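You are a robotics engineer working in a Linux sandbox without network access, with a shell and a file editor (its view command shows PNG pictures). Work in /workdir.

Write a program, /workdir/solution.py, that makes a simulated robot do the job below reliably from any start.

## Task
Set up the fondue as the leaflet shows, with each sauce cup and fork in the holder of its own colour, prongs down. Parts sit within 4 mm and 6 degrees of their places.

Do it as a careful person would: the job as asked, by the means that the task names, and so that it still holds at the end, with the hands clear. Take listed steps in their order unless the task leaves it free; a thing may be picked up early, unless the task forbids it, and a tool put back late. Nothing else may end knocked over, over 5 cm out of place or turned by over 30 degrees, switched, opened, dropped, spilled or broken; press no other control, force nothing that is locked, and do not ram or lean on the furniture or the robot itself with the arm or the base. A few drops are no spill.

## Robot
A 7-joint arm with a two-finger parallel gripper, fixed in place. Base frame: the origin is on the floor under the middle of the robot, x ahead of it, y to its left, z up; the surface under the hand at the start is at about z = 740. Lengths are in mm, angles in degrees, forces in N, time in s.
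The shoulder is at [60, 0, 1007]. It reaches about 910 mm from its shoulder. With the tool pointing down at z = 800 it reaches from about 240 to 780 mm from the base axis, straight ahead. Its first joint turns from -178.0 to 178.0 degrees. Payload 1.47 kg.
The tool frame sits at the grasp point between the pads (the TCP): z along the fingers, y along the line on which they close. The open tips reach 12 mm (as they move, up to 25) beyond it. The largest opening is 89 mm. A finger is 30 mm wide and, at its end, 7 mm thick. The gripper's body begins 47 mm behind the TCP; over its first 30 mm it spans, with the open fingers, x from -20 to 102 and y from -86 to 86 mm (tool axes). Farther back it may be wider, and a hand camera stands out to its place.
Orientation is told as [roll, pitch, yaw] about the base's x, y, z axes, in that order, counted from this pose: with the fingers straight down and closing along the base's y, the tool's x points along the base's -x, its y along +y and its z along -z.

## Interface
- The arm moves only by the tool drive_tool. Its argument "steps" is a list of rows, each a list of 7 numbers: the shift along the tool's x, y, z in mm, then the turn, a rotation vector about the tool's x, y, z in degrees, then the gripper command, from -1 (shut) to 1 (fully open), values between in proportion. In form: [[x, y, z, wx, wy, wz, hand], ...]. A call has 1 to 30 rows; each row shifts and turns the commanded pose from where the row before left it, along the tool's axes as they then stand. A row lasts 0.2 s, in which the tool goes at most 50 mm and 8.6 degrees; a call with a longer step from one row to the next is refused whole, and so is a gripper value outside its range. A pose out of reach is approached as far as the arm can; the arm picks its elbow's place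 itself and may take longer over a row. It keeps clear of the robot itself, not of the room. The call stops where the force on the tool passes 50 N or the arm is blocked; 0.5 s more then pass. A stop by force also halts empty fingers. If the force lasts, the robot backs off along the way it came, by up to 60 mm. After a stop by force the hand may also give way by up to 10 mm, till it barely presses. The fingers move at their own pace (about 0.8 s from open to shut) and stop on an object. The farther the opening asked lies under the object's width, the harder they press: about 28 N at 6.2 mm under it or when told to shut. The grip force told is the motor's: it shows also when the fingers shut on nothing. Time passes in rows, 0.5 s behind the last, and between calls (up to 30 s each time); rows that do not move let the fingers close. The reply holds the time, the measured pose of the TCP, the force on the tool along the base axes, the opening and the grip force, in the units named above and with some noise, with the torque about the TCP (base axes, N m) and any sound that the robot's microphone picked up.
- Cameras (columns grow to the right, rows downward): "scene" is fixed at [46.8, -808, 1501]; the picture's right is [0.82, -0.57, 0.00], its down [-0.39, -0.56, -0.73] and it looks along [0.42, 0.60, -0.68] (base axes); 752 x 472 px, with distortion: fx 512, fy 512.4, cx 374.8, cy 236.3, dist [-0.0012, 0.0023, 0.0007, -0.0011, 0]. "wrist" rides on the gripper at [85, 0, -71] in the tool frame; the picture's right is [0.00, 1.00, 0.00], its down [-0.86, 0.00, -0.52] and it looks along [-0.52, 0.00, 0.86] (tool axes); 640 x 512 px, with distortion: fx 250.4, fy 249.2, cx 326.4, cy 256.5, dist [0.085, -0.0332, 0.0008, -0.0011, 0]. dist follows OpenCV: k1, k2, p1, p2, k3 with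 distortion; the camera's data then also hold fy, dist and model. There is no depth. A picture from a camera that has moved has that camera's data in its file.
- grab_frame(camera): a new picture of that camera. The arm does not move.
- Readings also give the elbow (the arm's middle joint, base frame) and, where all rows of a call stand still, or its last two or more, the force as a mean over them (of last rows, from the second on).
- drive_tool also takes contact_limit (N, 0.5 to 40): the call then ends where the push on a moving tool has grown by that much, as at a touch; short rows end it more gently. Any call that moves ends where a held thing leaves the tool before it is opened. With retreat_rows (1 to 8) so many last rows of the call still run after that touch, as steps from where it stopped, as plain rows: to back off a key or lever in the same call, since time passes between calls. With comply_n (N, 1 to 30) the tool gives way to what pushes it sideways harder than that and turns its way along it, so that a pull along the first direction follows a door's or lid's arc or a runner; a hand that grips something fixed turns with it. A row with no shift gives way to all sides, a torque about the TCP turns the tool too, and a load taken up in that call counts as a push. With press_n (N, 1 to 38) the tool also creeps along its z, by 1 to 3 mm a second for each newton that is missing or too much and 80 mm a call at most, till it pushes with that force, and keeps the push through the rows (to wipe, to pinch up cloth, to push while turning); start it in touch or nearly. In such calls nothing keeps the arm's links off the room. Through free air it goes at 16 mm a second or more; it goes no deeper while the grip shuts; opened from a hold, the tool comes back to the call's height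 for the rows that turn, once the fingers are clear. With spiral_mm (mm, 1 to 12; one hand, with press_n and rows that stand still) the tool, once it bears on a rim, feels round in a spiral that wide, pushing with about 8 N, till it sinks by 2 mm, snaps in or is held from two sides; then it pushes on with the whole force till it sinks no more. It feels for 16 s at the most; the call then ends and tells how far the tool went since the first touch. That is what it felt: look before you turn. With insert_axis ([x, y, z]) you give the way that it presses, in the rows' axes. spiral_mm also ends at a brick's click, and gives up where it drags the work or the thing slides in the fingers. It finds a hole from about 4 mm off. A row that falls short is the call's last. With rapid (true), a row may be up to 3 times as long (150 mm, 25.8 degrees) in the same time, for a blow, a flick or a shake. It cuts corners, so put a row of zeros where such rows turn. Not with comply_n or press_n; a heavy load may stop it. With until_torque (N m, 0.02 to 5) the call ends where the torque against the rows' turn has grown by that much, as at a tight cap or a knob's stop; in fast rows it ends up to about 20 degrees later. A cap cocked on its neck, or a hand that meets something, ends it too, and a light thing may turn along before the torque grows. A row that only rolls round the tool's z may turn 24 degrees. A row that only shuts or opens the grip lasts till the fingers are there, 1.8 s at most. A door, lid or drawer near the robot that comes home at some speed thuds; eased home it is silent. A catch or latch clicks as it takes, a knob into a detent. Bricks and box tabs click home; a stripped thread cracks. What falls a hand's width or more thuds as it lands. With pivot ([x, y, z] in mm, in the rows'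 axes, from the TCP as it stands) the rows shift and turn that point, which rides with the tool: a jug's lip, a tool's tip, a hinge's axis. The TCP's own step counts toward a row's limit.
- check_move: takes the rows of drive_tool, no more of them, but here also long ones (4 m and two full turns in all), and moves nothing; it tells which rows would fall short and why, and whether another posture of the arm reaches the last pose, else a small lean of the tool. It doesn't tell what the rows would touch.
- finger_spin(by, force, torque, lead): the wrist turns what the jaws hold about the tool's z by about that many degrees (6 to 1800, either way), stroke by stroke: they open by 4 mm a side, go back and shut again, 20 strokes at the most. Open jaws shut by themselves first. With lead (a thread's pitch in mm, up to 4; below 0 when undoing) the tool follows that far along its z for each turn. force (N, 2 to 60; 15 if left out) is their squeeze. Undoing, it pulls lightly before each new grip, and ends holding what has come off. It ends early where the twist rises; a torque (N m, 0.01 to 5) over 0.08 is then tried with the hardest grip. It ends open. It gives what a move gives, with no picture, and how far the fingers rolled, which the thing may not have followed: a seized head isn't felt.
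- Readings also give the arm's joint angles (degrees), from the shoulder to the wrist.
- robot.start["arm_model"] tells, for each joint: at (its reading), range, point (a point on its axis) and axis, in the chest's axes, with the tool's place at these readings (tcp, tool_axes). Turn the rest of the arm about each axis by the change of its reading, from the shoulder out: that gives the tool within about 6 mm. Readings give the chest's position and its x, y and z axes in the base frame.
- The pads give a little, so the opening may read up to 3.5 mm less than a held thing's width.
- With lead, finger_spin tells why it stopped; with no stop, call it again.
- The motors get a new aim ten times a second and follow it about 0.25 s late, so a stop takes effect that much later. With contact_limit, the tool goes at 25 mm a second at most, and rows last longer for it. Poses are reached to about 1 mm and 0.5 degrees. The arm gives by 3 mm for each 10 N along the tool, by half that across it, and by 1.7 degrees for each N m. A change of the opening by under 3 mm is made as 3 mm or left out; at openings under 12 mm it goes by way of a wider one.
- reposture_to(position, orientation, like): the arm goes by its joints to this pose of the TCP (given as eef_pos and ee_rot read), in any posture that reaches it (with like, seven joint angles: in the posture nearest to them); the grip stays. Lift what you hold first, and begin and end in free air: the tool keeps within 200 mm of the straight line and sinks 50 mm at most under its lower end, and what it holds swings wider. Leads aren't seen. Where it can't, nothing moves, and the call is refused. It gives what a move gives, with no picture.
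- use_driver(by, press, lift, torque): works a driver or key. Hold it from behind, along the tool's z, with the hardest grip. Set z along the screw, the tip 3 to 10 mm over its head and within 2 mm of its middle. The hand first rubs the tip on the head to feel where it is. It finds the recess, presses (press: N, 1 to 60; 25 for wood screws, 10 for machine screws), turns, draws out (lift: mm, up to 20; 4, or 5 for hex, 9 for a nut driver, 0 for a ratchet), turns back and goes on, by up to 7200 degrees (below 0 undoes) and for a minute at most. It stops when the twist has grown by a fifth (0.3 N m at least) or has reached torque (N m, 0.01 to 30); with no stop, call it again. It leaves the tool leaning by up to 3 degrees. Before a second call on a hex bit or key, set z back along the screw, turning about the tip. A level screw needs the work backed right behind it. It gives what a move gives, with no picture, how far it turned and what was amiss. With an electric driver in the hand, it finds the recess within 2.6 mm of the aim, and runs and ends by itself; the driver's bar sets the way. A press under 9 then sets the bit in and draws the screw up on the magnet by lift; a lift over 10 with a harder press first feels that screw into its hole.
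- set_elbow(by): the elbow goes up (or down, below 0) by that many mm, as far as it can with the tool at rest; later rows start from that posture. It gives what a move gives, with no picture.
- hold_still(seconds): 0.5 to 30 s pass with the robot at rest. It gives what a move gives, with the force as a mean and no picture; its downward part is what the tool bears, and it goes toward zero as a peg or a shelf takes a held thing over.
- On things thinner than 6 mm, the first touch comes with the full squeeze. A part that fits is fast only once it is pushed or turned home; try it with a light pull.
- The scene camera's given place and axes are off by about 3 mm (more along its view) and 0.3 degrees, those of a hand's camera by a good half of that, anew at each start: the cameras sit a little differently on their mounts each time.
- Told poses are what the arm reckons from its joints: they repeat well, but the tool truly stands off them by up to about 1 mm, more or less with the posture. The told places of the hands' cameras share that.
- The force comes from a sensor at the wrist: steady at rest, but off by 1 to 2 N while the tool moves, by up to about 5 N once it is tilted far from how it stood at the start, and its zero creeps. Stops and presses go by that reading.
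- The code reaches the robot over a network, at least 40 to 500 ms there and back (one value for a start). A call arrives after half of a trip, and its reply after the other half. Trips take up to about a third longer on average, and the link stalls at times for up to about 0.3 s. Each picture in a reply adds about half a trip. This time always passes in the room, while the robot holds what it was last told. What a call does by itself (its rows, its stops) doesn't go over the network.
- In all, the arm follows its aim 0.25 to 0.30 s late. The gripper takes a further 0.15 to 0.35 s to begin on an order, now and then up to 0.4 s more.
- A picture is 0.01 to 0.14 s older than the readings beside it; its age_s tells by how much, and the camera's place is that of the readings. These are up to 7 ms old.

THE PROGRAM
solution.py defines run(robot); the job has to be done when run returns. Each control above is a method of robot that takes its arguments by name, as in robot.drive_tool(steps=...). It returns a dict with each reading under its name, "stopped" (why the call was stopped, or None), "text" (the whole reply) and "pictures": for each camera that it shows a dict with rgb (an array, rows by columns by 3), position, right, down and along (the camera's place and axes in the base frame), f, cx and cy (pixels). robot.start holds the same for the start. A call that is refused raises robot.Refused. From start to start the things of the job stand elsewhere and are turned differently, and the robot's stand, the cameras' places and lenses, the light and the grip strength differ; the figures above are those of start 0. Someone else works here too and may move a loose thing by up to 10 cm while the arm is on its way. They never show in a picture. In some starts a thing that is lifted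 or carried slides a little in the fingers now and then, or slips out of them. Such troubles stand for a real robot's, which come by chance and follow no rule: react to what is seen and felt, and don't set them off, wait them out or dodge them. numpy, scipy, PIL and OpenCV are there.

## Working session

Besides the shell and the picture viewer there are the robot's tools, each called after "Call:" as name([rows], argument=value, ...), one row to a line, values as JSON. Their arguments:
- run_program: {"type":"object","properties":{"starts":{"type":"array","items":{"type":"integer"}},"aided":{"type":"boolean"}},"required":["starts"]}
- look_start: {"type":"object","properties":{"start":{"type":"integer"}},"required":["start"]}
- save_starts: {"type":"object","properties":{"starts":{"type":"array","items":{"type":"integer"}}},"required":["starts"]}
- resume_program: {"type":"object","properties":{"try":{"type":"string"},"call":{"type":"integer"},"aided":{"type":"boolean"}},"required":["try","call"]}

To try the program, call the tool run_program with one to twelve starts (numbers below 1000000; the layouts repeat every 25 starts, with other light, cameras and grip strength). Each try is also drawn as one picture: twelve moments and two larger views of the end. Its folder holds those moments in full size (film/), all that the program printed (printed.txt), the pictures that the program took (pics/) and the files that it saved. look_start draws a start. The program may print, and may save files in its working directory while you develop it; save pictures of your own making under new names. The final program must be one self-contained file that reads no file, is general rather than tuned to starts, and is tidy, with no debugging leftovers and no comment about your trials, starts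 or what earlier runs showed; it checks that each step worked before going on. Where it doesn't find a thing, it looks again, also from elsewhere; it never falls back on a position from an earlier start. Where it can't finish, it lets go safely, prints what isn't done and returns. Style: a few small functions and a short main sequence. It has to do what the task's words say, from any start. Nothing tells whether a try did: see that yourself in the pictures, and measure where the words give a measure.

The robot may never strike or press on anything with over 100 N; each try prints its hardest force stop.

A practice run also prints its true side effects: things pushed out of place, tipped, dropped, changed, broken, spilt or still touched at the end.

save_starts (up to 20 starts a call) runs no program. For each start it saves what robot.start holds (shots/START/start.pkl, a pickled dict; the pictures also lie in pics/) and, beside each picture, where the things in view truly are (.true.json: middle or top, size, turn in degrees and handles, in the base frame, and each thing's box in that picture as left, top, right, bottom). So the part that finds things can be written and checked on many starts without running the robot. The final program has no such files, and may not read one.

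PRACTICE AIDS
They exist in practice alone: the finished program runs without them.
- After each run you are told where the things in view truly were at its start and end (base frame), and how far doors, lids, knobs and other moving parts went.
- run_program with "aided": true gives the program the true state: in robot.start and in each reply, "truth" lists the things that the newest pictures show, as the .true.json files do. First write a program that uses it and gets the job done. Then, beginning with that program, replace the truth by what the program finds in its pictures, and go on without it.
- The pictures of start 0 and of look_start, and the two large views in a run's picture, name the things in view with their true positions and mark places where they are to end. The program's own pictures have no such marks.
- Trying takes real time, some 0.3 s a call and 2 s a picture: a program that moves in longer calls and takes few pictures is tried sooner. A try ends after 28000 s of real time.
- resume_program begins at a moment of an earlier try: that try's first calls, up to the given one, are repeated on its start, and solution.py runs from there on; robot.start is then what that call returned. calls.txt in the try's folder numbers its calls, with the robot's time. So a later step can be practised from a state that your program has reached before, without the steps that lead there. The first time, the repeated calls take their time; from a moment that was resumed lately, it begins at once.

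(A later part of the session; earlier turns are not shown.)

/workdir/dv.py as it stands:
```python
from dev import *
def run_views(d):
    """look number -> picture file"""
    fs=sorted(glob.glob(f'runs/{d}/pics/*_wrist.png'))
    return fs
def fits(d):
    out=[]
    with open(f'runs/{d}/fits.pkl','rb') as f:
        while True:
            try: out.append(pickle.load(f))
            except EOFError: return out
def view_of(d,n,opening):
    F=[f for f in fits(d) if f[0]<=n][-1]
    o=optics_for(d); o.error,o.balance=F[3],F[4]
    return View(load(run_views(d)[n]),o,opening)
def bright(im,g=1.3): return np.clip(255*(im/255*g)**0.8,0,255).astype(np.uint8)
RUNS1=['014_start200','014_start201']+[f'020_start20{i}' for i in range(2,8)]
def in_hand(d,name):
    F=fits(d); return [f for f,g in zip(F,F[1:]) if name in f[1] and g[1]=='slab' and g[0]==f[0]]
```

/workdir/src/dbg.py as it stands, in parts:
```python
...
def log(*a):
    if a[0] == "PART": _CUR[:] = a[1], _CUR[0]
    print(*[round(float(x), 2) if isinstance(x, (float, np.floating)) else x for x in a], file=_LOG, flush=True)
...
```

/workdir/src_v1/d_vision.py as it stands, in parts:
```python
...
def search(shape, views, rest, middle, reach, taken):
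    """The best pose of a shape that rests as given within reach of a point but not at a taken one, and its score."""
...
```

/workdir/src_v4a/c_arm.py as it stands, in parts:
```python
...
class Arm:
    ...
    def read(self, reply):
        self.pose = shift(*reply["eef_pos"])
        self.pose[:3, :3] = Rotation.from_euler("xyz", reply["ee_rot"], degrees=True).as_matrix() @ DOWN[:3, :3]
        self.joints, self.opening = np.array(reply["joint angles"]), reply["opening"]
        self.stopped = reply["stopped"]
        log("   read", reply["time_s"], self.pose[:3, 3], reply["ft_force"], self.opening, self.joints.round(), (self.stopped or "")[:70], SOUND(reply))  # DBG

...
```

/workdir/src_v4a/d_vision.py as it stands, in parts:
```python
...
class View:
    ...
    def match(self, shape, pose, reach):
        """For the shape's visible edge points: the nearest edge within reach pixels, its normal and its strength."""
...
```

```bash
cd /workdir && cat src/d_vision.py; cat restore.py; cat story.sh; cat ends.py; cat ed.py
```

```text
# ---------------------------------------------------------------- seeing

FLAT, FREE = np.array([20, 20, 0, 0, 0, 10]), np.array([8, 8, 8, 10, 10, 10])
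RANDOM = np.random.default_rng(0)


def hand_boxes(opening):
    """Middles and half sizes of boxes around the hand, in the tool frame and mirrored in y."""
    side, tip = opening / 2, finger_reach(opening)
    spans = np.array([[-15, 15, side, side + 8, tip - 22, tip], [-15, 15, side, side + 18, tip - 55, tip - 22],
                      [-16, 16, side, side + 42, tip - 100, tip - 55], [-22, 25, 0, 52, -85, -47],
                      [-40, 40, 0, 52, -150, -77], [20, 102, 0, 16, -102, -62], [-55, 0, 0, 22, -130, -85]])
    return spans.reshape(-1, 3, 2)


def finger_reach(opening):
    return np.sqrt(55 ** 2 - (opening / 2 - 9) ** 2) - 30


def camera_pose(picture):
    pose = shift(*picture["position"])
    pose[:3, :3] = Rotation.from_matrix(np.c_[picture["right"], picture["down"], picture["along"]]).as_matrix()
    return pose


class Optics:
    """What is known of the wrist camera: its told place on the hand, the error of that, and its colour cast."""

    def __init__(self, start, tool):
        self.place = inv(tool) @ camera_pose(start["pictures"]["wrist"])
        self.error, self.balance = np.eye(4), np.ones(3)


class View:
    """One picture of the wrist camera."""

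    def __init__(self, picture, optics, opening):
        self.lens, self.optics, self.told = picture, optics, camera_pose(picture)
        self.tool = self.told @ inv(optics.place)
        self.image = cv2.GaussianBlur(np.asarray(picture["rgb"], np.float32), (0, 0), 0.6)
        self.hand = np.full(self.image.shape[:2], 5000, np.float32)
        for box in hand_boxes(opening)[:4]:
            for side in (-1, 1):
                pixels = self.pixels(put(self.tool, lattice(*box) * [1, side, 1]))[0]
                cv2.fillConvexPoly(self.hand, cv2.convexHull(pixels.astype(np.int32)), 0)
        self.hand[:4] = self.hand[-4:] = self.hand[:, :4] = self.hand[:, -4:] = 0
        self.free, self.maps = self.hand, {}
        self.number = _N[0]  # DBG

    def pose(self):
        return self.told @ self.optics.error

    def pixels(self, points):
        """Where the points lie in the picture, and how far ahead of the camera."""
        x, y, depth = np.moveaxis(put(inv(self.pose()), points), -1, 0)
        x, y = x / np.maximum(depth, 1), y / np.maximum(depth, 1)
        square = np.minimum(x * x + y * y, 3)
        k1, k2, p1, p2, k3 = self.lens["dist"]
        gain = 1 + square * (k1 + square * (k2 + square * k3)) + 2 * (p1 * y + p2 * x).clip(-0.1, 0.1)
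        return np.stack([self.lens["f"] * (x * gain + p2 * square) + self.lens["cx"],
                         self.lens["fy"] * (y * gain + p1 * square) + self.lens["cy"]], -1), depth

    def hide(self, points, slack=8):
        """Takes what lies more than the slack behind these points as unseen."""
        pixels, depth = self.pixels(points)
        self.free = np.full_like(self.hand, 5000)
        shown = np.flatnonzero((depth > 20) & (abs(pixels - [320, 256]).max(1) < 350))
        for i in shown[np.argsort(-depth[shown])]:
            size = int(4.2 * self.lens["f"] / depth[i]) + 1
            cv2.circle(self.free, pixels[i].astype(int).tolist(), size, float(depth[i] + slack), -1)
        self.free = np.minimum(self.free, self.hand)

    def cells(self, pixels):
        return tuple(np.moveaxis(np.clip(pixels[..., ::-1] + 0.5, 0, np.array(self.free.shape) - 1).astype(int), -1, 0))

    def shows(self, pixels, depth):
        return (depth > 20) & (depth < self.free[self.cells(pixels)])

    def backdrop(self, name, value):
        """The brightness against which a colour is judged: iron is told by being darker than its surroundings."""
        if name == "iron":
            return cv2.morphologyEx(value, cv2.MORPH_CLOSE, np.ones((45, 45)))
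        if name == "slim iron":
            return cv2.medianBlur(np.where(self.hand > 0, value, 255).clip(0, 254).astype(np.uint8), 61)
        return np.median(value[self.hand > 0])

    def colour(self, name):
        """How well each pixel fits a colour, from 0 to 1. Metal is more purple than stone."""
        key = name, *self.optics.balance
        if key not in self.maps:
            balanced = (self.image * self.optics.balance).astype(np.float32)
            hue, saturation, value = cv2.split(cv2.cvtColor(balanced, cv2.COLOR_RGB2HSV))
            red, green, blue = cv2.split(cv2.GaussianBlur(balanced, (0, 0), 1.2))
            purple = (red + blue - 2 * green) / (green + 5)
            if name == "slim iron":
                value *= 1 - 4 * purple.clip(-0.02, 0.12) * (saturation < 0.55)
            value /= 1 + self.backdrop(name, value)
            middle, tolerance, pale, vivid, dark, bright = COLOURS[name]
            margin = np.minimum.reduce([(tolerance - abs(wrap(hue - middle))) / 5, (saturation - pale) / 0.1,
                                        (vivid - saturation) / 0.1, (value - dark) / 0.15, (bright - value) / 0.3])
            share = np.clip(margin + 0.5, 0, 1)
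            if name == "steel":
                share *= np.interp(purple, (0.02, 0.06), (0.4, 1))
            self.maps[key] = cv2.GaussianBlur(share, (0, 0), 1)
        return self.maps[key]

    def contour(self, shape, poses):
        """At each pose: the shape's edge points, their pixels, the edges' directions as complex numbers, and which show."""
        points, along, facing = shape.outline((inv(poses) @ self.pose())[:, :3, 3])
        pixels, depth = self.pixels(put(poses, points))
        direction = (self.pixels(put(poses, points + 0.1 * along))[0] - pixels) @ [1, 1j]
        return points, pixels, direction / (abs(direction) + 1e-9), facing & self.shows(pixels, depth)

    def alignment(self, shape, poses):
        """How well the picture's edges run along the shape's at each of the poses."""
        if "edges" not in self.maps:
            slope = ((cv2.Sobel(self.image, -1, 1, 0) + 1j * cv2.Sobel(self.image, -1, 0, 1)) ** 2).sum(2)
            slope /= abs(slope) + 1200
            self.maps["edges"] = cv2.GaussianBlur(slope.real, (0, 0), 1.5) - 1j * cv2.GaussianBlur(slope.imag, (0, 0), 1.5)
        _, pixels, direction, seen = self.contour(shape, poses)
        return -((self.maps["edges"][self.cells(pixels)] * direction ** 2).real * seen).sum(1) / (seen.sum(1) + 15)

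    def match(self, shape, pose, reach):
        """For the shape's visible edge points: the nearest edge within reach pixels, its normal and its strength."""
        *found, seen = self.contour(shape, pose[None])
        points, start, direction = (values[seen] for values in found)
        normal = np.c_[-direction.imag, direction.real]
        if not len(points):
            return points, start, normal, np.zeros(0)
        steps = np.arange(-reach - 1, reach + 1.1, 0.25)
        across = (start[:, None] + steps[:, None] * normal[:, None]).astype(np.float32)
        profile = cv2.remap(self.image, across[..., 0], across[..., 1], cv2.INTER_CUBIC, borderMode=cv2.BORDER_REPLICATE)
        change = np.linalg.norm(profile[:, 4:] - profile[:, :-4], axis=2)
        before, here, after, steps = change[:, :-2], change[:, 1:-1], change[:, 2:], steps[3:-3]
        peaks = here * (here >= before) * (here > after)
        best = np.arange(len(points)), (peaks * np.exp(-1.4 * (steps / reach) ** 2)).argmax(1)
        offset = steps[best[1]] + ((before - after) / np.minimum(before - 2 * here + after, -1e-3) / 8)[best].clip(-0.2, 0.2)
        return points, start + offset[:, None] * normal, normal, peaks[best] ** 2 / (peaks[best] ** 2 + 36)


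def coverage(views, colour, points, normal=0):
    """The share of the colour at the points (last but one axis), over the views that show them; a half if none does."""
    total = count = 0
    for view in views:
        pixels, depth = view.pixels(points)
        facing = np.sum((unit(view.told[:3, 3] - points[..., :1, :]) - 0.3 * normal) * normal, -1) >= 0
        seen = view.shows(pixels, depth) & facing
        total, count = total + (view.colour(colour)[view.cells(pixels)] * seen).mean(-1), count + seen.mean(-1)
    return (total + 0.2) / (count + 0.4)


def likeness(shape, views, poses, stride=1):
    """How well the shape's colours fit the views at each of the poses, up to 1."""
    contrasts = [coverage(views, colour, put(poses, inside[::stride]), up * poses[..., None, :3, 2])
                 - coverage(views, colour, put(poses, outside[::stride])) for colour, inside, outside, up, _ in shape.coats]
    return np.average(contrasts, 0, [last(coat) for coat in shape.coats])


def fit(shape, views, pose, spread, frame=None, reaches=(6, 4, 2, 2)):
    """Draws the pose onto the edges in the views; also gives the share of edges that agree.

    spread tells how far it may shift along and turn about the frame's axes. Six more values free the camera's mount.
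    """
    frame = shift(*put(pose, shape.middle())) if frame is None else frame
    optics, error, spread = views[0].optics, views[0].optics.error, np.r_[spread, np.zeros(12 - len(spread))]

    def moved(state):
        change = state * spread
        optics.error = error @ shift(*change[6:9]) @ turn(*change[9:])
        return frame @ shift(*change[:3]) @ turn(*change[3:6]) @ inv(frame) @ pose

    def misfit(state):
        trial = moved(state)
        return np.concatenate([((view.pixels(put(trial, points))[0] - edge) * normal).sum(1)
                               for view, (points, edge, normal, _) in zip(views, matches)])

    state = np.zeros(12)
    for reach in reaches:
        matches = [view.match(shape, moved(state), reach) for view in views]
        strength = np.concatenate([match[3] for match in matches])
        residual = misfit(state)
        slopes = np.array([100 * (misfit(state + step / 100) - residual) if step @ spread else 0 * residual
                           for step in np.eye(12)])
        for _ in range(4):
            weighted = slopes * strength / (1 + (residual / (0.25 * reach)) ** 2)
            step = -np.linalg.solve(weighted @ slopes.T + np.eye(12), weighted @ residual + state)
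            state, residual = state + step, residual + step @ slopes
    return moved(state), (strength * np.exp(-residual ** 2)).sum() / (len(strength) + 5)


def motions(states):
    """Poses from rows of shifts and rotation vectors."""
    poses = np.tile(np.eye(4), (len(states), 1, 1))
    poses[:, :3, :3], poses[:, :3, 3] = Rotation.from_rotvec(states[:, 3:], degrees=True).as_matrix(), states[:, :3]
    return poses


def climb(rate, states, step, breadth=250):
    """Breeds the states towards a high rating with ever smaller random steps, keeping unlike ones; the best come first."""
    scores = rate(states)
    for size in np.geomspace(1, 0.06, 12):
        order = np.argsort(-scores)
        niches = np.unique(states[order] // np.maximum(2 * step, 0.1), axis=0, return_index=True)[1]
        best = order[np.sort(niches)[:int(breadth * (0.1 + size ** 2))]]
        trials = np.repeat(states[best], 6, axis=0)
        trials += RANDOM.normal(0, size, trials.shape) * step
        states, scores = np.r_[states[best], trials], np.r_[scores[best], rate(trials)]
    return states[np.argsort(-scores)]


def rating(shape, views, poses):
    return np.mean([view.alignment(shape, poses) for view in views], 0) + 0.3 * likeness(shape, views, poses)


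def scored(shape, views, pose, spread, *options):
    """The fitted pose, and how well its edges and colours agree with the views."""
    pose, agreement = fit(shape, views, pose, spread, *options)
    return pose, agreement * likeness(shape, views, pose) * (lean(pose) <= shape.most_lean)


def settle(shape, views, pose, spread, frame=None):
    """The best pose within the spread of a guess, and its score."""
    frame = shift(*put(pose, shape.middle())) if frame is None else frame

    def poses(states):
        return frame @ motions(states * spread) @ inv(frame) @ pose

    states = RANDOM.normal(0, 1, (600, 6)) * RANDOM.uniform(0, 1.5, (600, 1))
    states = climb(lambda trials: rating(shape, views, poses(trials)) - 0.01 * (trials ** 2).sum(1), states, 0.5, 100)
    return scored(shape, views, poses(states[:1])[0], np.minimum(spread, 2), frame, (3, 2, 2))


def or_double(shape, views, pose, score, factor, spread, frame=None):
    """The pose and its score, unless a look-alike pose that is not upside down fits better by the factor."""
    poses = np.array([pose @ double for double in shape.doubles if lean(pose @ double) < 130])
    if len(poses):
        double, rival = settle(shape, views, poses[rating(shape, views, poses).argmax()], spread, frame)
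        if rival > factor * score:
            return double, rival
    return pose, score


def best_of(shape, views, poses, spread, taken):
    """Fits the first few poses that lie apart from each other and from the taken points; gives the best and its score."""
    def middles(poses):
        return put(poses, shape.middle()[None])

    def free(poses):
        return (np.linalg.norm(middles(poses) - taken, axis=2) > 11).all(1)

    found, poses = [(poses[0], 0)], poses[free(poses) & (lean(poses) <= shape.most_lean)]
    while len(found) < 12 and len(poses):
        found.append(scored(shape, views, poses[0], spread))
        apart = np.linalg.norm(middles(poses) - middles(poses[:1]), axis=2)[:, 0] > 3 * len(found)
        poses = poses[apart | (poses[:, :3, 2] @ poses[0, :3, 2] < 0.9)]
    found.append(settle(shape, views, max(found, key=last)[0], spread / 2))
    found.append(or_double(shape, views, *max(found, key=last), 1.05, spread / 4))
    return max(((pose, score * free(pose[None])[0]) for pose, score in found), key=last)


def search_level(shape, views, rest, middle, reach):
    """Likely poses of a shape that rests as given within reach of a point, the best first."""
    rest = shift(*-put(rest, shape.coats[0][1].mean(0))[:2]) @ rest
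    states = RANDOM.uniform(-1, 1, (int(reach ** 2 / 7), 6)) * [reach, reach, 0, 0, 0, 180] + [*middle[:2], 0, 0, 0, 0]
    states = states[(np.hypot(*(states[:, :2] - middle[:2]).T) < reach) & (abs(np.hypot(*states[:, :2].T) - 570) < 380)]
    states = states[np.argsort(-likeness(shape, views, motions(states) @ rest, 4))[:3000]]
    states = climb(lambda trials: likeness(shape, views, motions(trials) @ rest), states, np.array([10, 10, 0, 0, 0, 30]))
    poses = motions(np.vstack([states + [0, 0, 0, 0, 0, angle] for angle in range(0, 360, 30)])) @ rest
    return poses[np.argsort(-likeness(shape, views, poses))]


def search_fallen(shape, views, middle, reach):
    """Likely poses of a shape that lies anyhow within reach of a point, the best first."""
    colour, inside = shape.coats[0][:2]
    pivot, count = shift(*-inside.mean(0)), 20000
    spots = RANDOM.uniform([-1, -1, 0], 1, (15 * count, 3)) ** [1, 1, 3] * [reach, reach, 220] + [*middle[:2], TABLE + 3]
    spots = spots[np.argsort(-coverage(views, colour, spots[:, None]))[:2000]]
    spins = Rotation.from_quat(RANDOM.normal(size=(count, 4)))
    places = RANDOM.choice(spots, count) - spins.apply(put(pivot, RANDOM.choice(inside, count)))
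    states = np.c_[places, spins.as_rotvec(degrees=True)]

    def sunk(trials):
        return np.maximum(TABLE - 2 - put(motions(trials) @ pivot, shape.bulk[::7])[..., 2].min(1), 0) / 50

    step = np.array([6, 6, 6, 15, 15, 15])
    states = climb(lambda trials: likeness(shape, views, motions(trials) @ pivot) - sunk(trials), states, 2 * step)
    states = np.r_[states, turned_over(states)]
    return motions(climb(lambda trials: rating(shape, views, motions(trials) @ pivot) - sunk(trials), states, step)) @ pivot


def turned_over(states):
    spins = Rotation.from_rotvec(states[:, 3:], degrees=True) * Rotation.from_rotvec([np.pi, 0, 0])
    return np.c_[states[:, :3], spins.as_rotvec(degrees=True)]


def restore(robot, seated=99):
    class R: start = {'arm_model': {'at': [73.9, -49.72, -45.34, 125.08, -32.89, 93.95, -141.84], 'range': [[-175.0, 175.0], [-116.0, 118.0], [-175.0, 175.0], [-3.0, 181.0], [-175.0, 175.0], [-95.0, 178.0], [-175.0, 175.0]], 'point': [[60.0, 0.0, 0.0], [60.0, 0.0, 0.0], [-2.0, -214.8, 189.4], [40.5, -202.2, 217.6], [331.6, -26.6, 305.5], [331.6, -26.6, 305.5], [391.2, 20.4, 208.4]], 'axis': [[0.0, 0.0, 1.0], [-0.9608, 0.2772, 0.0], [-0.2115, -0.733, 0.6465], [-0.5479, 0.6367, 0.5426], [0.7839, 0.6172, 0.0673], [-0.6187, 0.7856, 0.001], [-0.0019, -0.0002, -1.0]], 'slides': [False, False, False, False, False, False, False], 'tcp': [390.9, 20.3, 58.6], 'tool_axes': [[-1.0, -0.001, 0.0019], [-0.001, 1.0, -0.0002], [-0.0019, -0.0002, -1.0]]}, 'chest position': [-0.1, 0.2, 1007.1], 'eef_pos': [391.0, 20.4, 1065.7], 'ee_rot': [0.0, 0.1, 0.1], 'joint angles': [73.9, -49.7, -45.3, 125.1, -32.9, 94.0, -141.8], 'opening': 88.8, 'stopped': None, 'time_s': 0.0, 'ft_force': [0.0, 0.0, 0.0], 'pictures': {'wrist': {'position': [306.0, 20.0, 1135.8], 'right':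 [-0.0007, 1.0, 0.0005], 'down': [0.8571, 0.0003, 0.5152], 'along': [0.5152, 0.0007, -0.8571]}}}
    b = Bench(R); b.robot = b.arm.robot = robot; b.arm.read(robot.start); b.arm.aim = b.arm.pose
    b.optics.error = np.array([[0.999991297448805, -0.003831480621573332, -0.0016506916435688435, 0.02716217346740172], [0.0038272646657741866, 0.9999894255150781, -0.0025496868831753855, 0.6913963693520859], [0.001660443264238921, 0.002543347060593238, 0.9999953871463086, 0.6340096846244709], [0.0, 0.0, 0.0, 1.0]]); b.optics.balance = np.array([0.9780735373497009, 0.9753376245498657, 1.0500937700271606])
    b.slab.pose = np.array([[0.9995875741507718, 0.028717270124007353, 0.0, 507.3681925193089], [-0.028717270124007353, 0.9995875741507718, 0.0, -45.13147566286684], [0.0, 0.0, 1.0, 740.0], [0.0, 0.0, 0.0, 1.0]])
    first_ = {'slab': [[0.9996791704052695, 0.02532896085179627, 0.0, 507.4689013088088], [-0.025328960851796308, 0.9996791704052695, 0.0, -45.2006084372525], [0.0, 0.0, 1.0, 740.0], [0.0, 0.0, 0.0, 1.0]], 'leaflet': [[0.9989644712874625, 0.0454970889767744, 0.0, 765.9663361332242], [-0.04549708897677442, 0.9989644712874625, 0.0, -33.60352876343177], [0.0, 0.0, 0.9999999999999999, 740.0], [0.0, 0.0, 0.0, 1.0]], 'fondue pot': [[0.9920918652276957, -0.12551386755666377, 0.0, 416.1188873851136], [0.12551386755666377, 0.9920918652276957, 0.0, 221.99619657893763], [0.0, 0.0, 1.0, 740.0], [0.0, 0.0, 0.0, 1.0]], 'splash guard': [[-0.5351724130049784, 0.8447428533929296, 0.0, 635.2498317143513], [-0.8447428533929298, -0.5351724130049784, 0.0, 450.9782538660191], [0.0, 0.0, 0.9999999999999999, 740.0], [0.0, 0.0, 0.0, 1.0]], 'pot ring': [[-0.7383302019096908, 0.6744394064317383, 0.0, 319.61218239611094], [-0.6744394064317383, -0.7383302019096907, 0.0, 405.20332860581107], [0.0, 0.0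, 1.0, 740.0], [0.0, 0.0, 0.0, 1.0]], 'fuel tin': [[0.25877368755192426, 0.9659379786667359, 0.0, 690.483407118234], [-0.9659379786667358, 0.25877368755192426, 0.0, 239.03068790161157], [0.0, 0.0, 1.0000000000000002, 740.0], [0.0, 0.0, 0.0, 1.0]], 'blue fondue fork': [[-7.701393580235689e-19, -0.999920902254404, 0.012577330191199124, 445.73393927947126], [6.122749661731945e-17, -0.012577330191199122, -0.9999209022544039, -256.23886672878024], [1.0, 0.0, 6.123233995736766e-17, 762.0], [0.0, 0.0, 0.0, 1.0]], 'yellow fondue fork': [[-9.152040503083465e-19, -0.999888296079477, 0.01494641640259947, 487.4958549832555], [6.122550006493163e-17, -0.014946416402599466, -0.999888296079477, -256.4276278909878], [1.0, 0.0, 6.123233995736766e-17, 762.0], [0.0, 0.0, 0.0, 1.0]], 'red fondue fork': [[-1.010123258842231e-18, -0.9998639224177249, 0.01649656471638219, 529.4892001049107], [6.122400760858921e-17, -0.01649656471638219, -0.9998639224177249, -255.90893199220022], [0.9999999999999999, 0.0, 6.123233995736765e-17, 761.9999999999999], [0.0, 0.0, 0.0, 1.0]], 'green fondue fork': [[-1.4681613341190312e-18, -0.9997125129488992, 0.023976894156604537, 571.8899466747429], [6.121473645252132e-17, -0.023976894156604537, -0.9997125129488992, -255.09246157627896], [1.0, 0.0, 6.123233995736766e-17, 762.0], [0.0, 0.0, 0.0, 1.0]], 'yellow sauce cup': [[0.8361085157307964, -0.5485640800512234, 0.0, 382.1521885496894], [0.5485640800512234, 0.8361085157307964, 0.0, -539.2694921251646], [0.0, 0.0, 1.0, 740.0], [0.0, 0.0, 0.0, 1.0]], 'blue sauce cup': [[-0.15592934232948455, -0.987768211778803, 0.0, 486.60169315048455], [0.987768211778803, -0.15592934232948452, 0.0, -567.6202574497618], [0.0, 0.0, 1.0, 740.0], [0.0, 0.0, 0.0, 1.0]], 'red sauce cup': [[0.8257388179634756, -0.5640526611126673, 0.0, 334.84792058931134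], [0.5640526611126673, 0.8257388179634757, 0.0, -362.89997019403944], [0.0, 0.0, 0.9999999999999999, 739.9999999999999], [0.0, 0.0, 0.0, 1.0]], 'green sauce cup': [[0.1287127765899341, -0.9916819153047564, 0.0, 365.50106683470574], [0.9916819153047562, 0.12871277658993407, 0.0, -237.82866421358816], [0.0, 0.0, 1.0, 740.0], [0.0, 0.0, 0.0, 1.0]], 'iron leg': [[0.23388634828825705, -0.9722639436307323, 0.0, 670.8781217333801], [0.9722639436307323, 0.23388634828825705, 0.0, -379.3706441222447], [0.0, 0.0, 0.9999999999999999, 745.9999999999999], [0.0, 0.0, 0.0, 1.0]], 'burner crown': [[-0.9915915980686568, 0.12940673336286218, 0.0, 606.4017226911297], [-0.12940673336286224, -0.9915915980686569, 0.0, 238.7882940574974], [0.0, 0.0, 1.0, 739.9999999999999], [0.0, 0.0, 0.0, 1.0]], 'burner cup': [[-0.48898458645681314, 0.8722924247106927, 0.0, 652.0491289857991], [-0.8722924247106927, -0.48898458645681314, 0.0, 152.0708823662343], [0.0, 0.0, 0.9999999999999999, 740.0], [0.0, 0.0, 0.0, 1.0]], 'bowl': [[-0.9995624314501699, -0.029579479938367955, 0.0, 665.177598408306], [0.029579479938367955, -0.99956243145017, 0.0, -513.3847414572714], [0.0, 0.0, 1.0, 740.0], [0.0, 0.0, 0.0, 1.0]]}
    for t in b.others: t.pose = np.array(first_[t.name]) if t.name in first_ else None
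    for i, p in enumerate(b.parts):
        p.pose = np.array(first_[p.name])
        if p.mount is not None: p.berth = put(p.pose, p.mount)
        if i < seated: p.pose, p.done = b.slab.pose @ p.seat, True
    return b
#!/bin/bash
# story.sh NNN: one line per attempt
for d in runs/$1*; do echo; echo == $d; grep -E "^PART|NOTE (mov|sho|sla|dou)|  plan|DROP|TROUBLE|  spot .* (170|80|800) |confirm|feel|passed its" $d/log.txt | python3 -c "
import sys,re
out=[];part=''
for l in sys.stdin:
    l=re.sub(' +',' ',l).strip(); w=l.split()
    if w[0]=='PART': out.append([w[1][:3]+' '+w[-1][:4]+':']); continue
    if not out: out.append([''])
    if w[0]=='spot':
        m=re.match(r'spot .*? (\d+) (\d+) \[(.*?)\]( err \[(.*)\] tilt (.*))?',l); sc=sorted(map(float,m[3].split(',')))
        s=f'S{m[2]}({sc[-1]:.2f}'+(f' e{max(abs(float(x)) for x in m[5].split()):.0f} t{float(m[6].split(\"/\")[0]):.0f}/{m[6].split(\"/\")[1]})' if m[4] else ')')
    elif w[0]=='plan': m=re.search(r'(\S+) \[(.*)\]',l); s=f'p{float(m[1]):.0f}[{m[2]}]'
    elif w[0]=='TROUBLE': s='!'+l.replace('TROUBLE','').replace('has to be laid down and taken anew','LAY').replace(' the ',' ')[-26:]
    elif w[0]=='confirm': m=re.search(r'TRUE \[(.*)\] tilt (\S+)',l); s='C'+(f'{max(abs(float(x)) for x in m[1].split()):.0f}/{m[2]}' if m else '')
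    elif w[0]=='feel': s=f'f{float(w[-1]):.0f}'
    elif w[0]=='read': s='FORCE'
    elif w[1]=='moved':
        m=re.findall(r'\[(.*?)\]',l); a,b=[list(map(float,x.split(','))) for x in m]; s=f'mv:{w[2][:3]}{w[3][:4]}{sum((p-q)**2 for p,q in zip(a,b))**.5:.0f}'
    elif w[0]=='DROP': s='DROP'
    else: s=w[1]
    out[-1].append(s)
line=''
for o in out:
    t=' '.join(o)
    if re.fullmatch(r'.*: p\d\[\d\] f-?\d C[0-3]?(/\d)?',t): print('.',end='')
    else: print('\n'+t[:$2+0 or 260],end='')
"; done
import sys,re,numpy as np
for d in sys.argv[1:]:
    try: L=[l for l in open(d+'/log.txt') if l.startswith('END')]
    except: continue
    o=[]
    for l in L:
        m=re.match(r'END (.*?) \[(.*)\] tilt (\S+)',l)
        if not m: continue
        v=np.array(list(map(float,m[2].split()))); n=m[1]; e=np.linalg.norm(v)
        if any(k in n for k in('ring','fondue pot','guard','fork')) or e>2.5: o.append(f'{n[:3]}{n.split()[-1][:4]} {e:.1f}/{m[3]}')
    if o and len(L)>16: print(d[5:],' '.join(o)[:200])
def sub(f,a,b):
    s=open(f).read(); assert s.count(a)==1,(f,a,s.count(a)); open(f,'w').write(s.replace(a,b))
A,B,C,D,E,F,G=[f'src/{n}.py' for n in ('a_base','b_shapes','c_arm','d_vision','e_bench','f_plan','g_job')]
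```

```bash
cd /workdir && python3 ends.py runs/04[5-9]* runs/05* | cut -c1-170; cat exp_press.py
```

```text
045_start423 potring 2.5/0 fonpot 2.6/0 splguar 1.4/0 blufork 0.4/0 yelfork 1.3/0
045_start425 potring 1.1/0 fonpot 1.0/0 splguar 1.0/0 blufork 0.5/0 yelfork 0.6/0
045_start431 potring 1.5/0 fonpot 2.2/0 splguar 0.8/0 blufork 1.2/0 yelfork 0.9/0
045_start433 fuetin 226.3/90 burcrow 426.1/0 yelcup 416.4/0 blucup 596.1/0 redcup 411.0/0 grecup 246.0/0 iroleg 260.5/0 iroleg 354.1/0 iroleg 265.1/0 potring 433.7/0 fonp
045_start436 potring 1.1/0 fonpot 1.0/0 splguar 0.8/0 blufork 1.1/0 yelfork 0.7/1
045_start440 potring 1.3/0 fonpot 0.4/0 splguar 1.4/0 blufork 0.8/0 yelfork 2.0/2
046_start433 burcrow 231.0/90 yelcup 270.5/69 blucup 596.0/0 redcup 411.3/0 grecup 245.5/0 iroleg 260.4/0 iroleg 354.2/0 iroleg 265.4/0 potring 433.7/0 fonpot 287.7/0 spl
046_start441 grecup 291.0/0 iroleg 248.7/0 iroleg 348.5/0 iroleg 267.5/0 potring 494.1/0 fonpot 288.5/0 splguar 536.0/0 blufork 383.0/90 yelfork 190.7/90
047_start433 burcup 304.2/0 fuetin 264.9/0 burcrow 426.1/0 yelcup 416.5/0 blucup 596.1/0 redcup 411.1/0 grecup 245.9/0 iroleg 260.5/0 iroleg 354.1/0 iroleg 265.2/0 potrin
047_start441 grecup 290.8/0 iroleg 248.6/0 iroleg 348.5/0 iroleg 267.9/0 potring 494.1/0 fonpot 335.3/0 splguar 536.0/0 blufork 382.7/90 yelfork 190.8/90
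047_start444 grecup 253.8/0 iroleg 237.5/0 iroleg 335.0/0 iroleg 251.9/0 potring 458.7/0 fonpot 290.7/0 splguar 519.9/0 blufork 416.7/90 yelfork 235.5/90
051_start454 iroleg 3.4/3 iroleg 3.6/3 potring 3.9/0 fonpot 2.6/0 splguar 2.8/0 blufork 1.1/0 yelfork 0.6/0
051_start459 potring 1.2/0 fonpot 1.6/0 splguar 0.4/0 blufork 1.5/1 yelfork 0.8/1
051_start462 potring 0.8/0 fonpot 1.6/0 splguar 0.5/0 blufork 3.6/2 yelfork 0.6/0
051_start463 iroleg 2.5/2 potring 2.8/0 fonpot 4.2/0 splguar 3.4/0 blufork 1.7/0 yelfork 1.9/1
051_start464 potring 2.2/0 fonpot 2.4/0 splguar 2.0/0 blufork 1.6/0 yelfork 7.7/5
051_start467 potring 0.7/0 fonpot 1.3/0 splguar 0.9/0 blufork 0.8/0 yelfork 2.9/2


def stance(bench, fork):
    views = []; seat = bench.slab.pose @ fork.seat
    for heading in (135, 225) if not hasattr(bench, "flip") else (225, 135):
        travel(bench, seat @ turn(z=heading) @ shift(z=245) @ DOWN)
        views.append(bench.look())
        views[-1].hide(bench.bulk(without=fork))
    fork.pose, score = settle(fork.shape, views, seat, np.array([2, 2, 0.3, 2.5, 2.5, 0]), seat @ shift(z=50))
    fork.pose, score = scored(fork.shape, views, fork.pose, np.array([2, 2, 0.3, 2.5, 2.5, 0]), seat @ shift(z=50), (2, 1.5, 1.5))
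    e = inv(seat) @ fork.pose
    print(fork.name[:3], "sc %.2f" % score, "foot", e[:2, 3], "lean", np.degrees(e[:2, 2]), "mid", put(e, [0, 0, 110])[:2], "UP" if lean(e) < 1 else "", file=_OUT, flush=True)
    return e
_OUT = open("cage.txt", "w")
def run(robot):
    rng = np.random.default_rng()
    bench = restore(robot); arm = bench.arm
    arm.set_opening(0)
    for fork in bench.parts[-4:]:
        for attempt in range(7):
            e = stance(bench, fork)
            if attempt == 6: break
            top = put(fork.pose, [0, 0, 220]); move = (fork.pose[:3, 3] - top) * [1, 1, 0]
            if lean(e) < 1: move[:2] = polar(5, rng.uniform(0, 360))
            tool = arm.aim.copy(); tool[:3, 3] = top + [0, 0, finger_reach(0)]
            arm.slide(shift(z=6) @ tool); arm.slide(shift(z=-5) @ tool, 1, contact_limit=2)
            z = arm.pose[2, 3] - tool[2, 3]; stop = bool(arm.stopped)
            p0 = arm.pose.copy(); goal = shift(*move) @ shift(z=-0.8) @ p0
            arm.slide(shift(z=-0.8) @ arm.aim); f0 = robot.hold_still(seconds=0.5)["ft_force"]
            arm.slide(goal, 1)
            for _ in range(2):
                if gap(goal, arm.pose) > 0.5: arm.slide(shift(*(goal - arm.pose)[:2, 3]) @ arm.aim)
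            f1 = robot.hold_still(seconds=0.5)["ft_force"]; err = (arm.pose - goal)[:3, 3]
            arm.slide(shift(z=4) @ arm.aim, 0.5)
            print("    z %.1f" % z, stop, f0, f1, "err", err, (arm.pose - goal)[:2, 3], file=_OUT)
            fork.pose = bench.slab.pose @ fork.seat
```

```bash
cd /workdir && for d in runs/051*; do echo == $d; grep "^SLAB" $d/log.txt | cut -c1-60; awk '/^PART inspect/{f=1} f&&/refit slab/{print; f=0}' $d/log.txt | head -2 | cut -c1-150;  awk '/^PART inspect/{f=1} f&&/refit splash/{print; f=0}' $d/log.txt | head -2 | cut -c1-150; done; tail -3 runs/051_start463/calls.txt; tail -3 runs/051_start454/calls.txt; cat mkrestore.py
```

```text
== runs/051_start450
SLAB err [1.2 0.2 0. ] tilt 0.0/0 [0.  0.7 0.6] [ 0.1 -0.1  
  refit slab 0.14 moved [-0.1 -0.1  0. ] [0. 0. 0.] err [1.  0.1 0. ] tilt 0.0/0
  refit splash guard 0.55 moved [-2.4 -0.2 -0.3] [-1.7  0.3 -0.4] err [ 0.1 -0.4  0.4] tilt 0.3/0
== runs/051_start452
SLAB err [ 0.7 -0.2 -0. ] tilt 0.0/0 [ 1.3 -0.5 -0.8] [-0.1 
  refit slab 0.18 moved [ 0.2 -0.2  0. ] [0. 0. 0.] err [ 0.9 -0.4 -0. ] tilt 0.0/0
  refit splash guard 0.55 moved [-0.4 -0.5  0.6] [ 0.1 -0.2  0.2] err [0.8 0.4 0.3] tilt 0.2/0
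== runs/051_start454
SLAB err [1.1 0.6 0. ] tilt 0.0/0 [ 3.  -0.5  0.3] [0.1 0.1 
  refit slab 0.22 moved [ 0.2 -0.2  0. ] [ 0.  0. -0.] err [1.3 0.4 0. ] tilt 0.0/0
  refit splash guard 0.46 moved [-1.7 -2.4 -0.2] [ 0.  -0.1  0. ] err [ 0.8 -0.5 -0.1] tilt 0.3/0
== runs/051_start459
SLAB err [-0.2  0.7  0. ] tilt 0.0/0 [ 0.4 -0.3  3.5] [-0.1 
  refit slab 0.12 moved [0.  0.1 0. ] [ 0.   0.  -0.1] err [-0.2  0.8  0. ] tilt 0.0/0
  refit splash guard 0.49 moved [-0.1  0.3 -0.3] [-0.3 -0.2  0.1] err [0.3 0.3 0.4] tilt 0.2/0
== runs/051_start462
SLAB err [-0.1  0.5  0. ] tilt 0.0/0 [-1.3  1.5 -2.4] [-0.  
  refit slab 0.17 moved [-0.1 -0.2  0. ] [0. 0. 0.] err [-0.2  0.3  0. ] tilt 0.0/0
  refit slab 0.16 moved [0.1 0.5 0. ] [ 0.   0.  -0.1] err [0.  0.9 0. ] tilt 0.0/0
  refit splash guard 0.57 moved [ 0.1  0.  -0.2] [-0.  -0.2 -0. ] err [-0.2  0.3  0.4] tilt 0.2/0
  refit splash guard 0.55 moved [0.  0.1 0.1] [-0.1  0.1  0.1] err [-0.2  0.4  0.5] tilt 0.2/0
== runs/051_start463
SLAB err [-0.3  0.8  0. ] tilt 0.0/0 [-1.1  0.7 -3.1] [ 0.  
  refit slab 0.13 moved [-0.4  0.4  0. ] [0. 0. 0.] err [-0.7  1.2  0. ] tilt 0.0/0
  refit splash guard 0.5 moved [-1.7 -1.5  0. ] [-0.3 -0.4  0.2] err [0.  0.4 0.3] tilt 0.4/0
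== runs/051_start464
SLAB err [0.  1.4 0. ] tilt 0.0/0 [-1.1  2.4  0.3] [-0.   0.
  refit slab 0.23 moved [ 0.1 -0.1  0. ] [ 0.   0.  -0.1] err [0.2 0.3 0. ] tilt 0.0/0
  refit splash guard 0.54 moved [-0.1 -1.6  0.5] [-0.1 -0.4  0.3] err [0.  0.6 0.2] tilt 0.1/0
== runs/051_start467
SLAB err [-0.4  1.2  0. ] tilt 0.0/0 [-0.3  0.3  0.6] [ 0.1 
  refit slab 0.15 moved [ 0.1 -0.3  0. ] [0. 0. 0.] err [-0.2 -0.1  0. ] tilt 0.0/0
  refit slab 0.16 moved [ 0.3 -0.2  0. ] [ 0.  0. -0.] err [-0.1 -0.   0. ] tilt 0.0/0
  refit splash guard 0.55 moved [0.3 0.  0. ] [-0.  -0.6  0.1] err [0.3 0.3 0.1] tilt 0.0/0
  refit splash guard 0.53 moved [ 0.1 -0.   0.1] [-0. -0. -0.] err [0.4 0.3 0.2] tilt 0.0/0
381 850.9 s reposture_to
382 854.4 s drive_tool
383 854.8 s grab_frame
500 1103.8 s grab_frame
501 1109.5 s drive_tool
502 1109.7 s grab_frame
# writes restore.py: a Bench as it stood in a run, for resumed experiments
import sys
from dv import *
d=sys.argv[1]; n=int(d.split('start')[1])
S=pickle.load(open(f'shots/{n%25}/start.pkl','rb'))
F=fits(d)
keep={k:S[k] for k in ('arm_model','chest position','eef_pos','ee_rot','joint angles','opening','stopped','time_s','ft_force')}
keep['pictures']={'wrist':{k:list(map(float,S['pictures']['wrist'][k])) for k in ('position','right','down','along')}}
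slabs=[f[2] for f in F if f[1]=='slab'][-9:]
slab=np.median(slabs,0); slab=shift(*slab[:2,3],740)@turn(z=bearing(slab[:3,0]))
first_={}
for f in F: first_.setdefault(f[1],f[2])
out=f'''

def restore(robot, seated=99):
    class R: start = {keep!r}
    b = Bench(R); b.robot = b.arm.robot = robot; b.arm.read(robot.start); b.arm.aim = b.arm.pose
    b.optics.error = np.array({F[-1][3].tolist()}); b.optics.balance = np.array({F[-1][4].tolist()})
    b.slab.pose = np.array({slab.tolist()})
    first_ = { {k:v.tolist() for k,v in first_.items()}!r}
    for t in b.others: t.pose = np.array(first_[t.name]) if t.name in first_ else None
    for i, p in enumerate(b.parts):
        p.pose = np.array(first_[p.name])
        if p.mount is not None: p.berth = put(p.pose, p.mount)
        if i < seated: p.pose, p.done = b.slab.pose @ p.seat, True
    return b
'''
open('restore.py','w').write(out)
```

```bash
cd /workdir && cat > ends.py <<'EOF'
import sys,re,numpy as np
for d in sys.argv[1:]:
    try: A=open(d+'/log.txt').read().split('\n')
    except: continue
    L=[l for l in A if l.startswith('END')]
    S=[re.search(r'moved \[(.*?)\].*err \[(.*?)\]',l) for l in A if l.startswith('  refit slab')]; S=[m for m in S if m]
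    f=lambda s:np.array(list(map(float,s.split())))
    es=f(S[-1][2])-f(S[-1][1]) if S and not any(l.startswith('ENDTRUE') for l in L) else np.zeros(3)
    es[2]=0
    o=[]
    for l in L:
        m=re.match(r'END (.*?) \[(.*)\] tilt (\S+) yaw (\S+)',l)
        if not m: continue
        v=f(m[2])+es; n=m[1]; e=np.linalg.norm(v)
        if any(k in n for k in('ring','fondue pot','guard','fork')) or e>2.5: o.append(f'{n[:3]}{n.split()[-1][:4]} {e:.1f}/{m[3]}'+(f'{v}'.replace('  ',' ') if '-v' in sys.argv else ''))
    if o and len(L)>16: print(d[5:],' '.join(o)[:300])
EOF
python3 -c "
import numpy as np,sys,runpy
np.set_printoptions(precision=1,suppress=True)
import glob
sys.argv=['x','-v']+sorted(glob.glob('runs/051*'))+sorted(glob.glob('runs/04[0-5]*'))
runpy.run_path('ends.py')" | cut -c1-200 | grep -v "[0-9][0-9][0-9]\.[0-9]/"
```

```text
051_start454 potring 2.7/0[-1.9 -1.9 0.3] fonpot 1.4/0[-1. -1. 0.] splguar 1.7/0[-1. -1. 1.] blufork 1.0/0[0.1 1. 0. ] yelfork 0.7/0[0.5 0.5 0. ]
051_start459 potring 0.9/0[ 0.5 0. -0.7] fonpot 1.7/0[ 1. 1. -1.] splguar 1.0/0[0. 1. 0.] blufork 1.8/1[-1.7 0.6 0. ] yelfork 0.2/1[0.2 0. 0. ]
051_start462 potring 0.9/0[-0.5 0.3 -0.7] fonpot 1.7/0[ 1.  0.9 -1. ] splguar 0.1/0[ 0. -0.1 0. ] blufork 3.2/2[ 0.1 -3.2 0. ] yelfork 0.6/0[-0.6 0.1 0. ]
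051_start463 potring 2.1/0[-0.9 -1.9 0.3] fonpot 3.6/0[-2. -3. 0.] splguar 3.0/0[-2. -2. 1.] blufork 0.9/0[ 0.6 -0.7 0. ] yelfork 1.1/1[ 0.8 -0.8 0. ]
051_start464 potring 1.8/0[-0.4 -1.7 0.3] fonpot 2.0/0[ 0.1 -2.  0. ] splguar 1.8/0[ 1.1 -1.  1. ] blufork 1.4/0[ 1.3 -0.6 0. ] yelfork 7.6/5[ 7.1 -2.8 0. ]
051_start467 potring 0.8/0[-0.3 0. -0.7] fonpot 1.4/0[ 0. 1. -1.] splguar 1.0/0[0. 1. 0.] blufork 0.8/0[-0.5 -0.6 0. ] yelfork 3.3/2[-2.5 2.2 0. ]
040_start224 potring 1.4/0[-0.7 -1. -0.7] fonpot 1.8/0[-1. -1.1 -1. ] splguar 1.5/0[-1. -1.1 0. ] blufork 1.3/0[ 0.5 -1.2 0. ] yelfork 3.4/2[1.4 3.1 0. ]
040_start232 potring 1.3/0[-0.1 -1.3 0.3] fonpot 2.0/0[ 0. -2. 0.] splguar 1.4/0[ 0. -1. 1.] blufork 0.4/0[ 0. -0.4 0. ] yelfork 1.3/0[-0.9 0.9 0. ]
040_start246 potring 1.2/0[1.1 0.2 0.3] fonpot 1.0/0[-1. -0. 0.] splguar 1.0/0[ 0. -0. 1.] blufork 0.9/0[ 0.2 -0.9 0. ] yelfork 2.6/1[0.5 2.6 0. ]
040_start248 potring 0.7/0[-0.6 -0.2 0.3] fonpot 1.5/0[-1.1 0. -1. ] splguar 1.1/0[-1.1 0.  0. ] blufork 3.5/2[ 0. -3.5 0. ] yelfork 2.6/1[-0.2 2.6 0. ]
041_start248 potring 0.8/0[-0.4 -0.1 -0.7] fonpot 1.5/0[ 1.1 0. -1. ] splguar 1.1/0[1.1 0. 0. ] blufork 2.5/1[ 1.1 -2.3 0. ] yelfork 6.7/5[6.2 2.6 0. ]
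042_start407 potring 0.7/0[0.1 0.6 0.3] fonpot 1.0/0[-0. -1. 0.] splguar 1.4/0[-0. -1. 1.] blufork 1.2/0[1. 0.7 0. ] yelfork 4.1/2[1.2 3.9 0. ]
042_start416 potring 0.6/0[0.5 0. 0.3] fonpot 1.3/0[-0.9 -1.  0. ] splguar 1.7/0[-0.9 -1.  1. ] blufork 0.9/0[-0.9 -0.1 0. ] yelfork 2.6/1[0.3 2.6 0. ]
042_start420 potring 0.4/0[ 0. -0.2 0.3] fonpot 1.1/0[-1.1 -0.  0. ] splguar 1.5/0[-1.1 -0.  1. ] blufork 3.8/2[ 1.7 -3.4 0. ] yelfork 4.0/2[3.1 2.6 0. ]
042_start421 potring 0.7/0[ 0.2 0.1 -0.7] fonpot 1.8/0[ 1.1 -1. -1. ] splguar 1.5/0[ 1.1 -1.  0. ] blufork 0.9/1[ 0.3 -0.9 0. ] yelfork 1.5/0[-1.4 -0.4 0. ]
043_start427 potring 1.2/0[0.1 1.2 0.3] fonpot 2.0/0[0. 2. 0.] splguar 2.2/0[0. 2. 1.] blufork 0.4/0[-0.3 -0.2 0. ] yelfork 2.3/0[ 2.2 -0.6 0. ]
043_start437 burcrow 3.3/0[3.1 1. 0. ] potring 0.6/0[-0.4 0.4 0.3] fonpot 1.5/0[ 1.1 0. -1. ] splguar 0.1/0[0.1 0. 0. ] blufork 6.0/4[-0.8 5.9 0. ] yelfork 0.5/0[0.5 0.2 0. ]
045_start423 potring 2.2/0[ 0.6 2. -0.7] fonpot 2.2/0[ 0.1 2. -1. ] splguar 1.0/0[0.1 1. 0. ] blufork 0.1/0[0.1 0. 0. ] yelfork 1.6/0[ 1.5 -0.5 0. ]
045_start425 potring 1.0/0[-0.1 0.7 -0.7] fonpot 1.0/0[ 0. -0.1 -1. ] splguar 0.9/0[0. 0.9 0. ] blufork 0.6/0[-0.5 0.3 0. ] yelfork 0.5/0[-0.1 0.5 0. ]
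045_start431 potring 1.3/0[-1.1 -0.2 -0.7] fonpot 2.2/0[-2. 0. -1.] splguar 1.4/0[-1. 1. 0.] blufork 1.3/0[1. 0.8 0. ] yelfork 0.7/0[-0.7 0.  0. ]
045_start436 potring 0.8/0[-0.2 0.3 -0.7] fonpot 1.4/0[-0. 1. -1.] splguar 1.4/0[1. 1. 0.] blufork 1.7/0[-0.7 1.6 0. ] yelfork 0.8/1[-0.4 0.7 0. ]
045_start440 potring 0.6/0[0.5 0. 0.3] fonpot 1.0/0[ 0. -1. 0.] splguar 1.0/0[0. 0. 1.] blufork 0.7/0[ 0.3 -0.6 0. ] yelfork 2.9/2[-0.1 -2.9 0. ]
```

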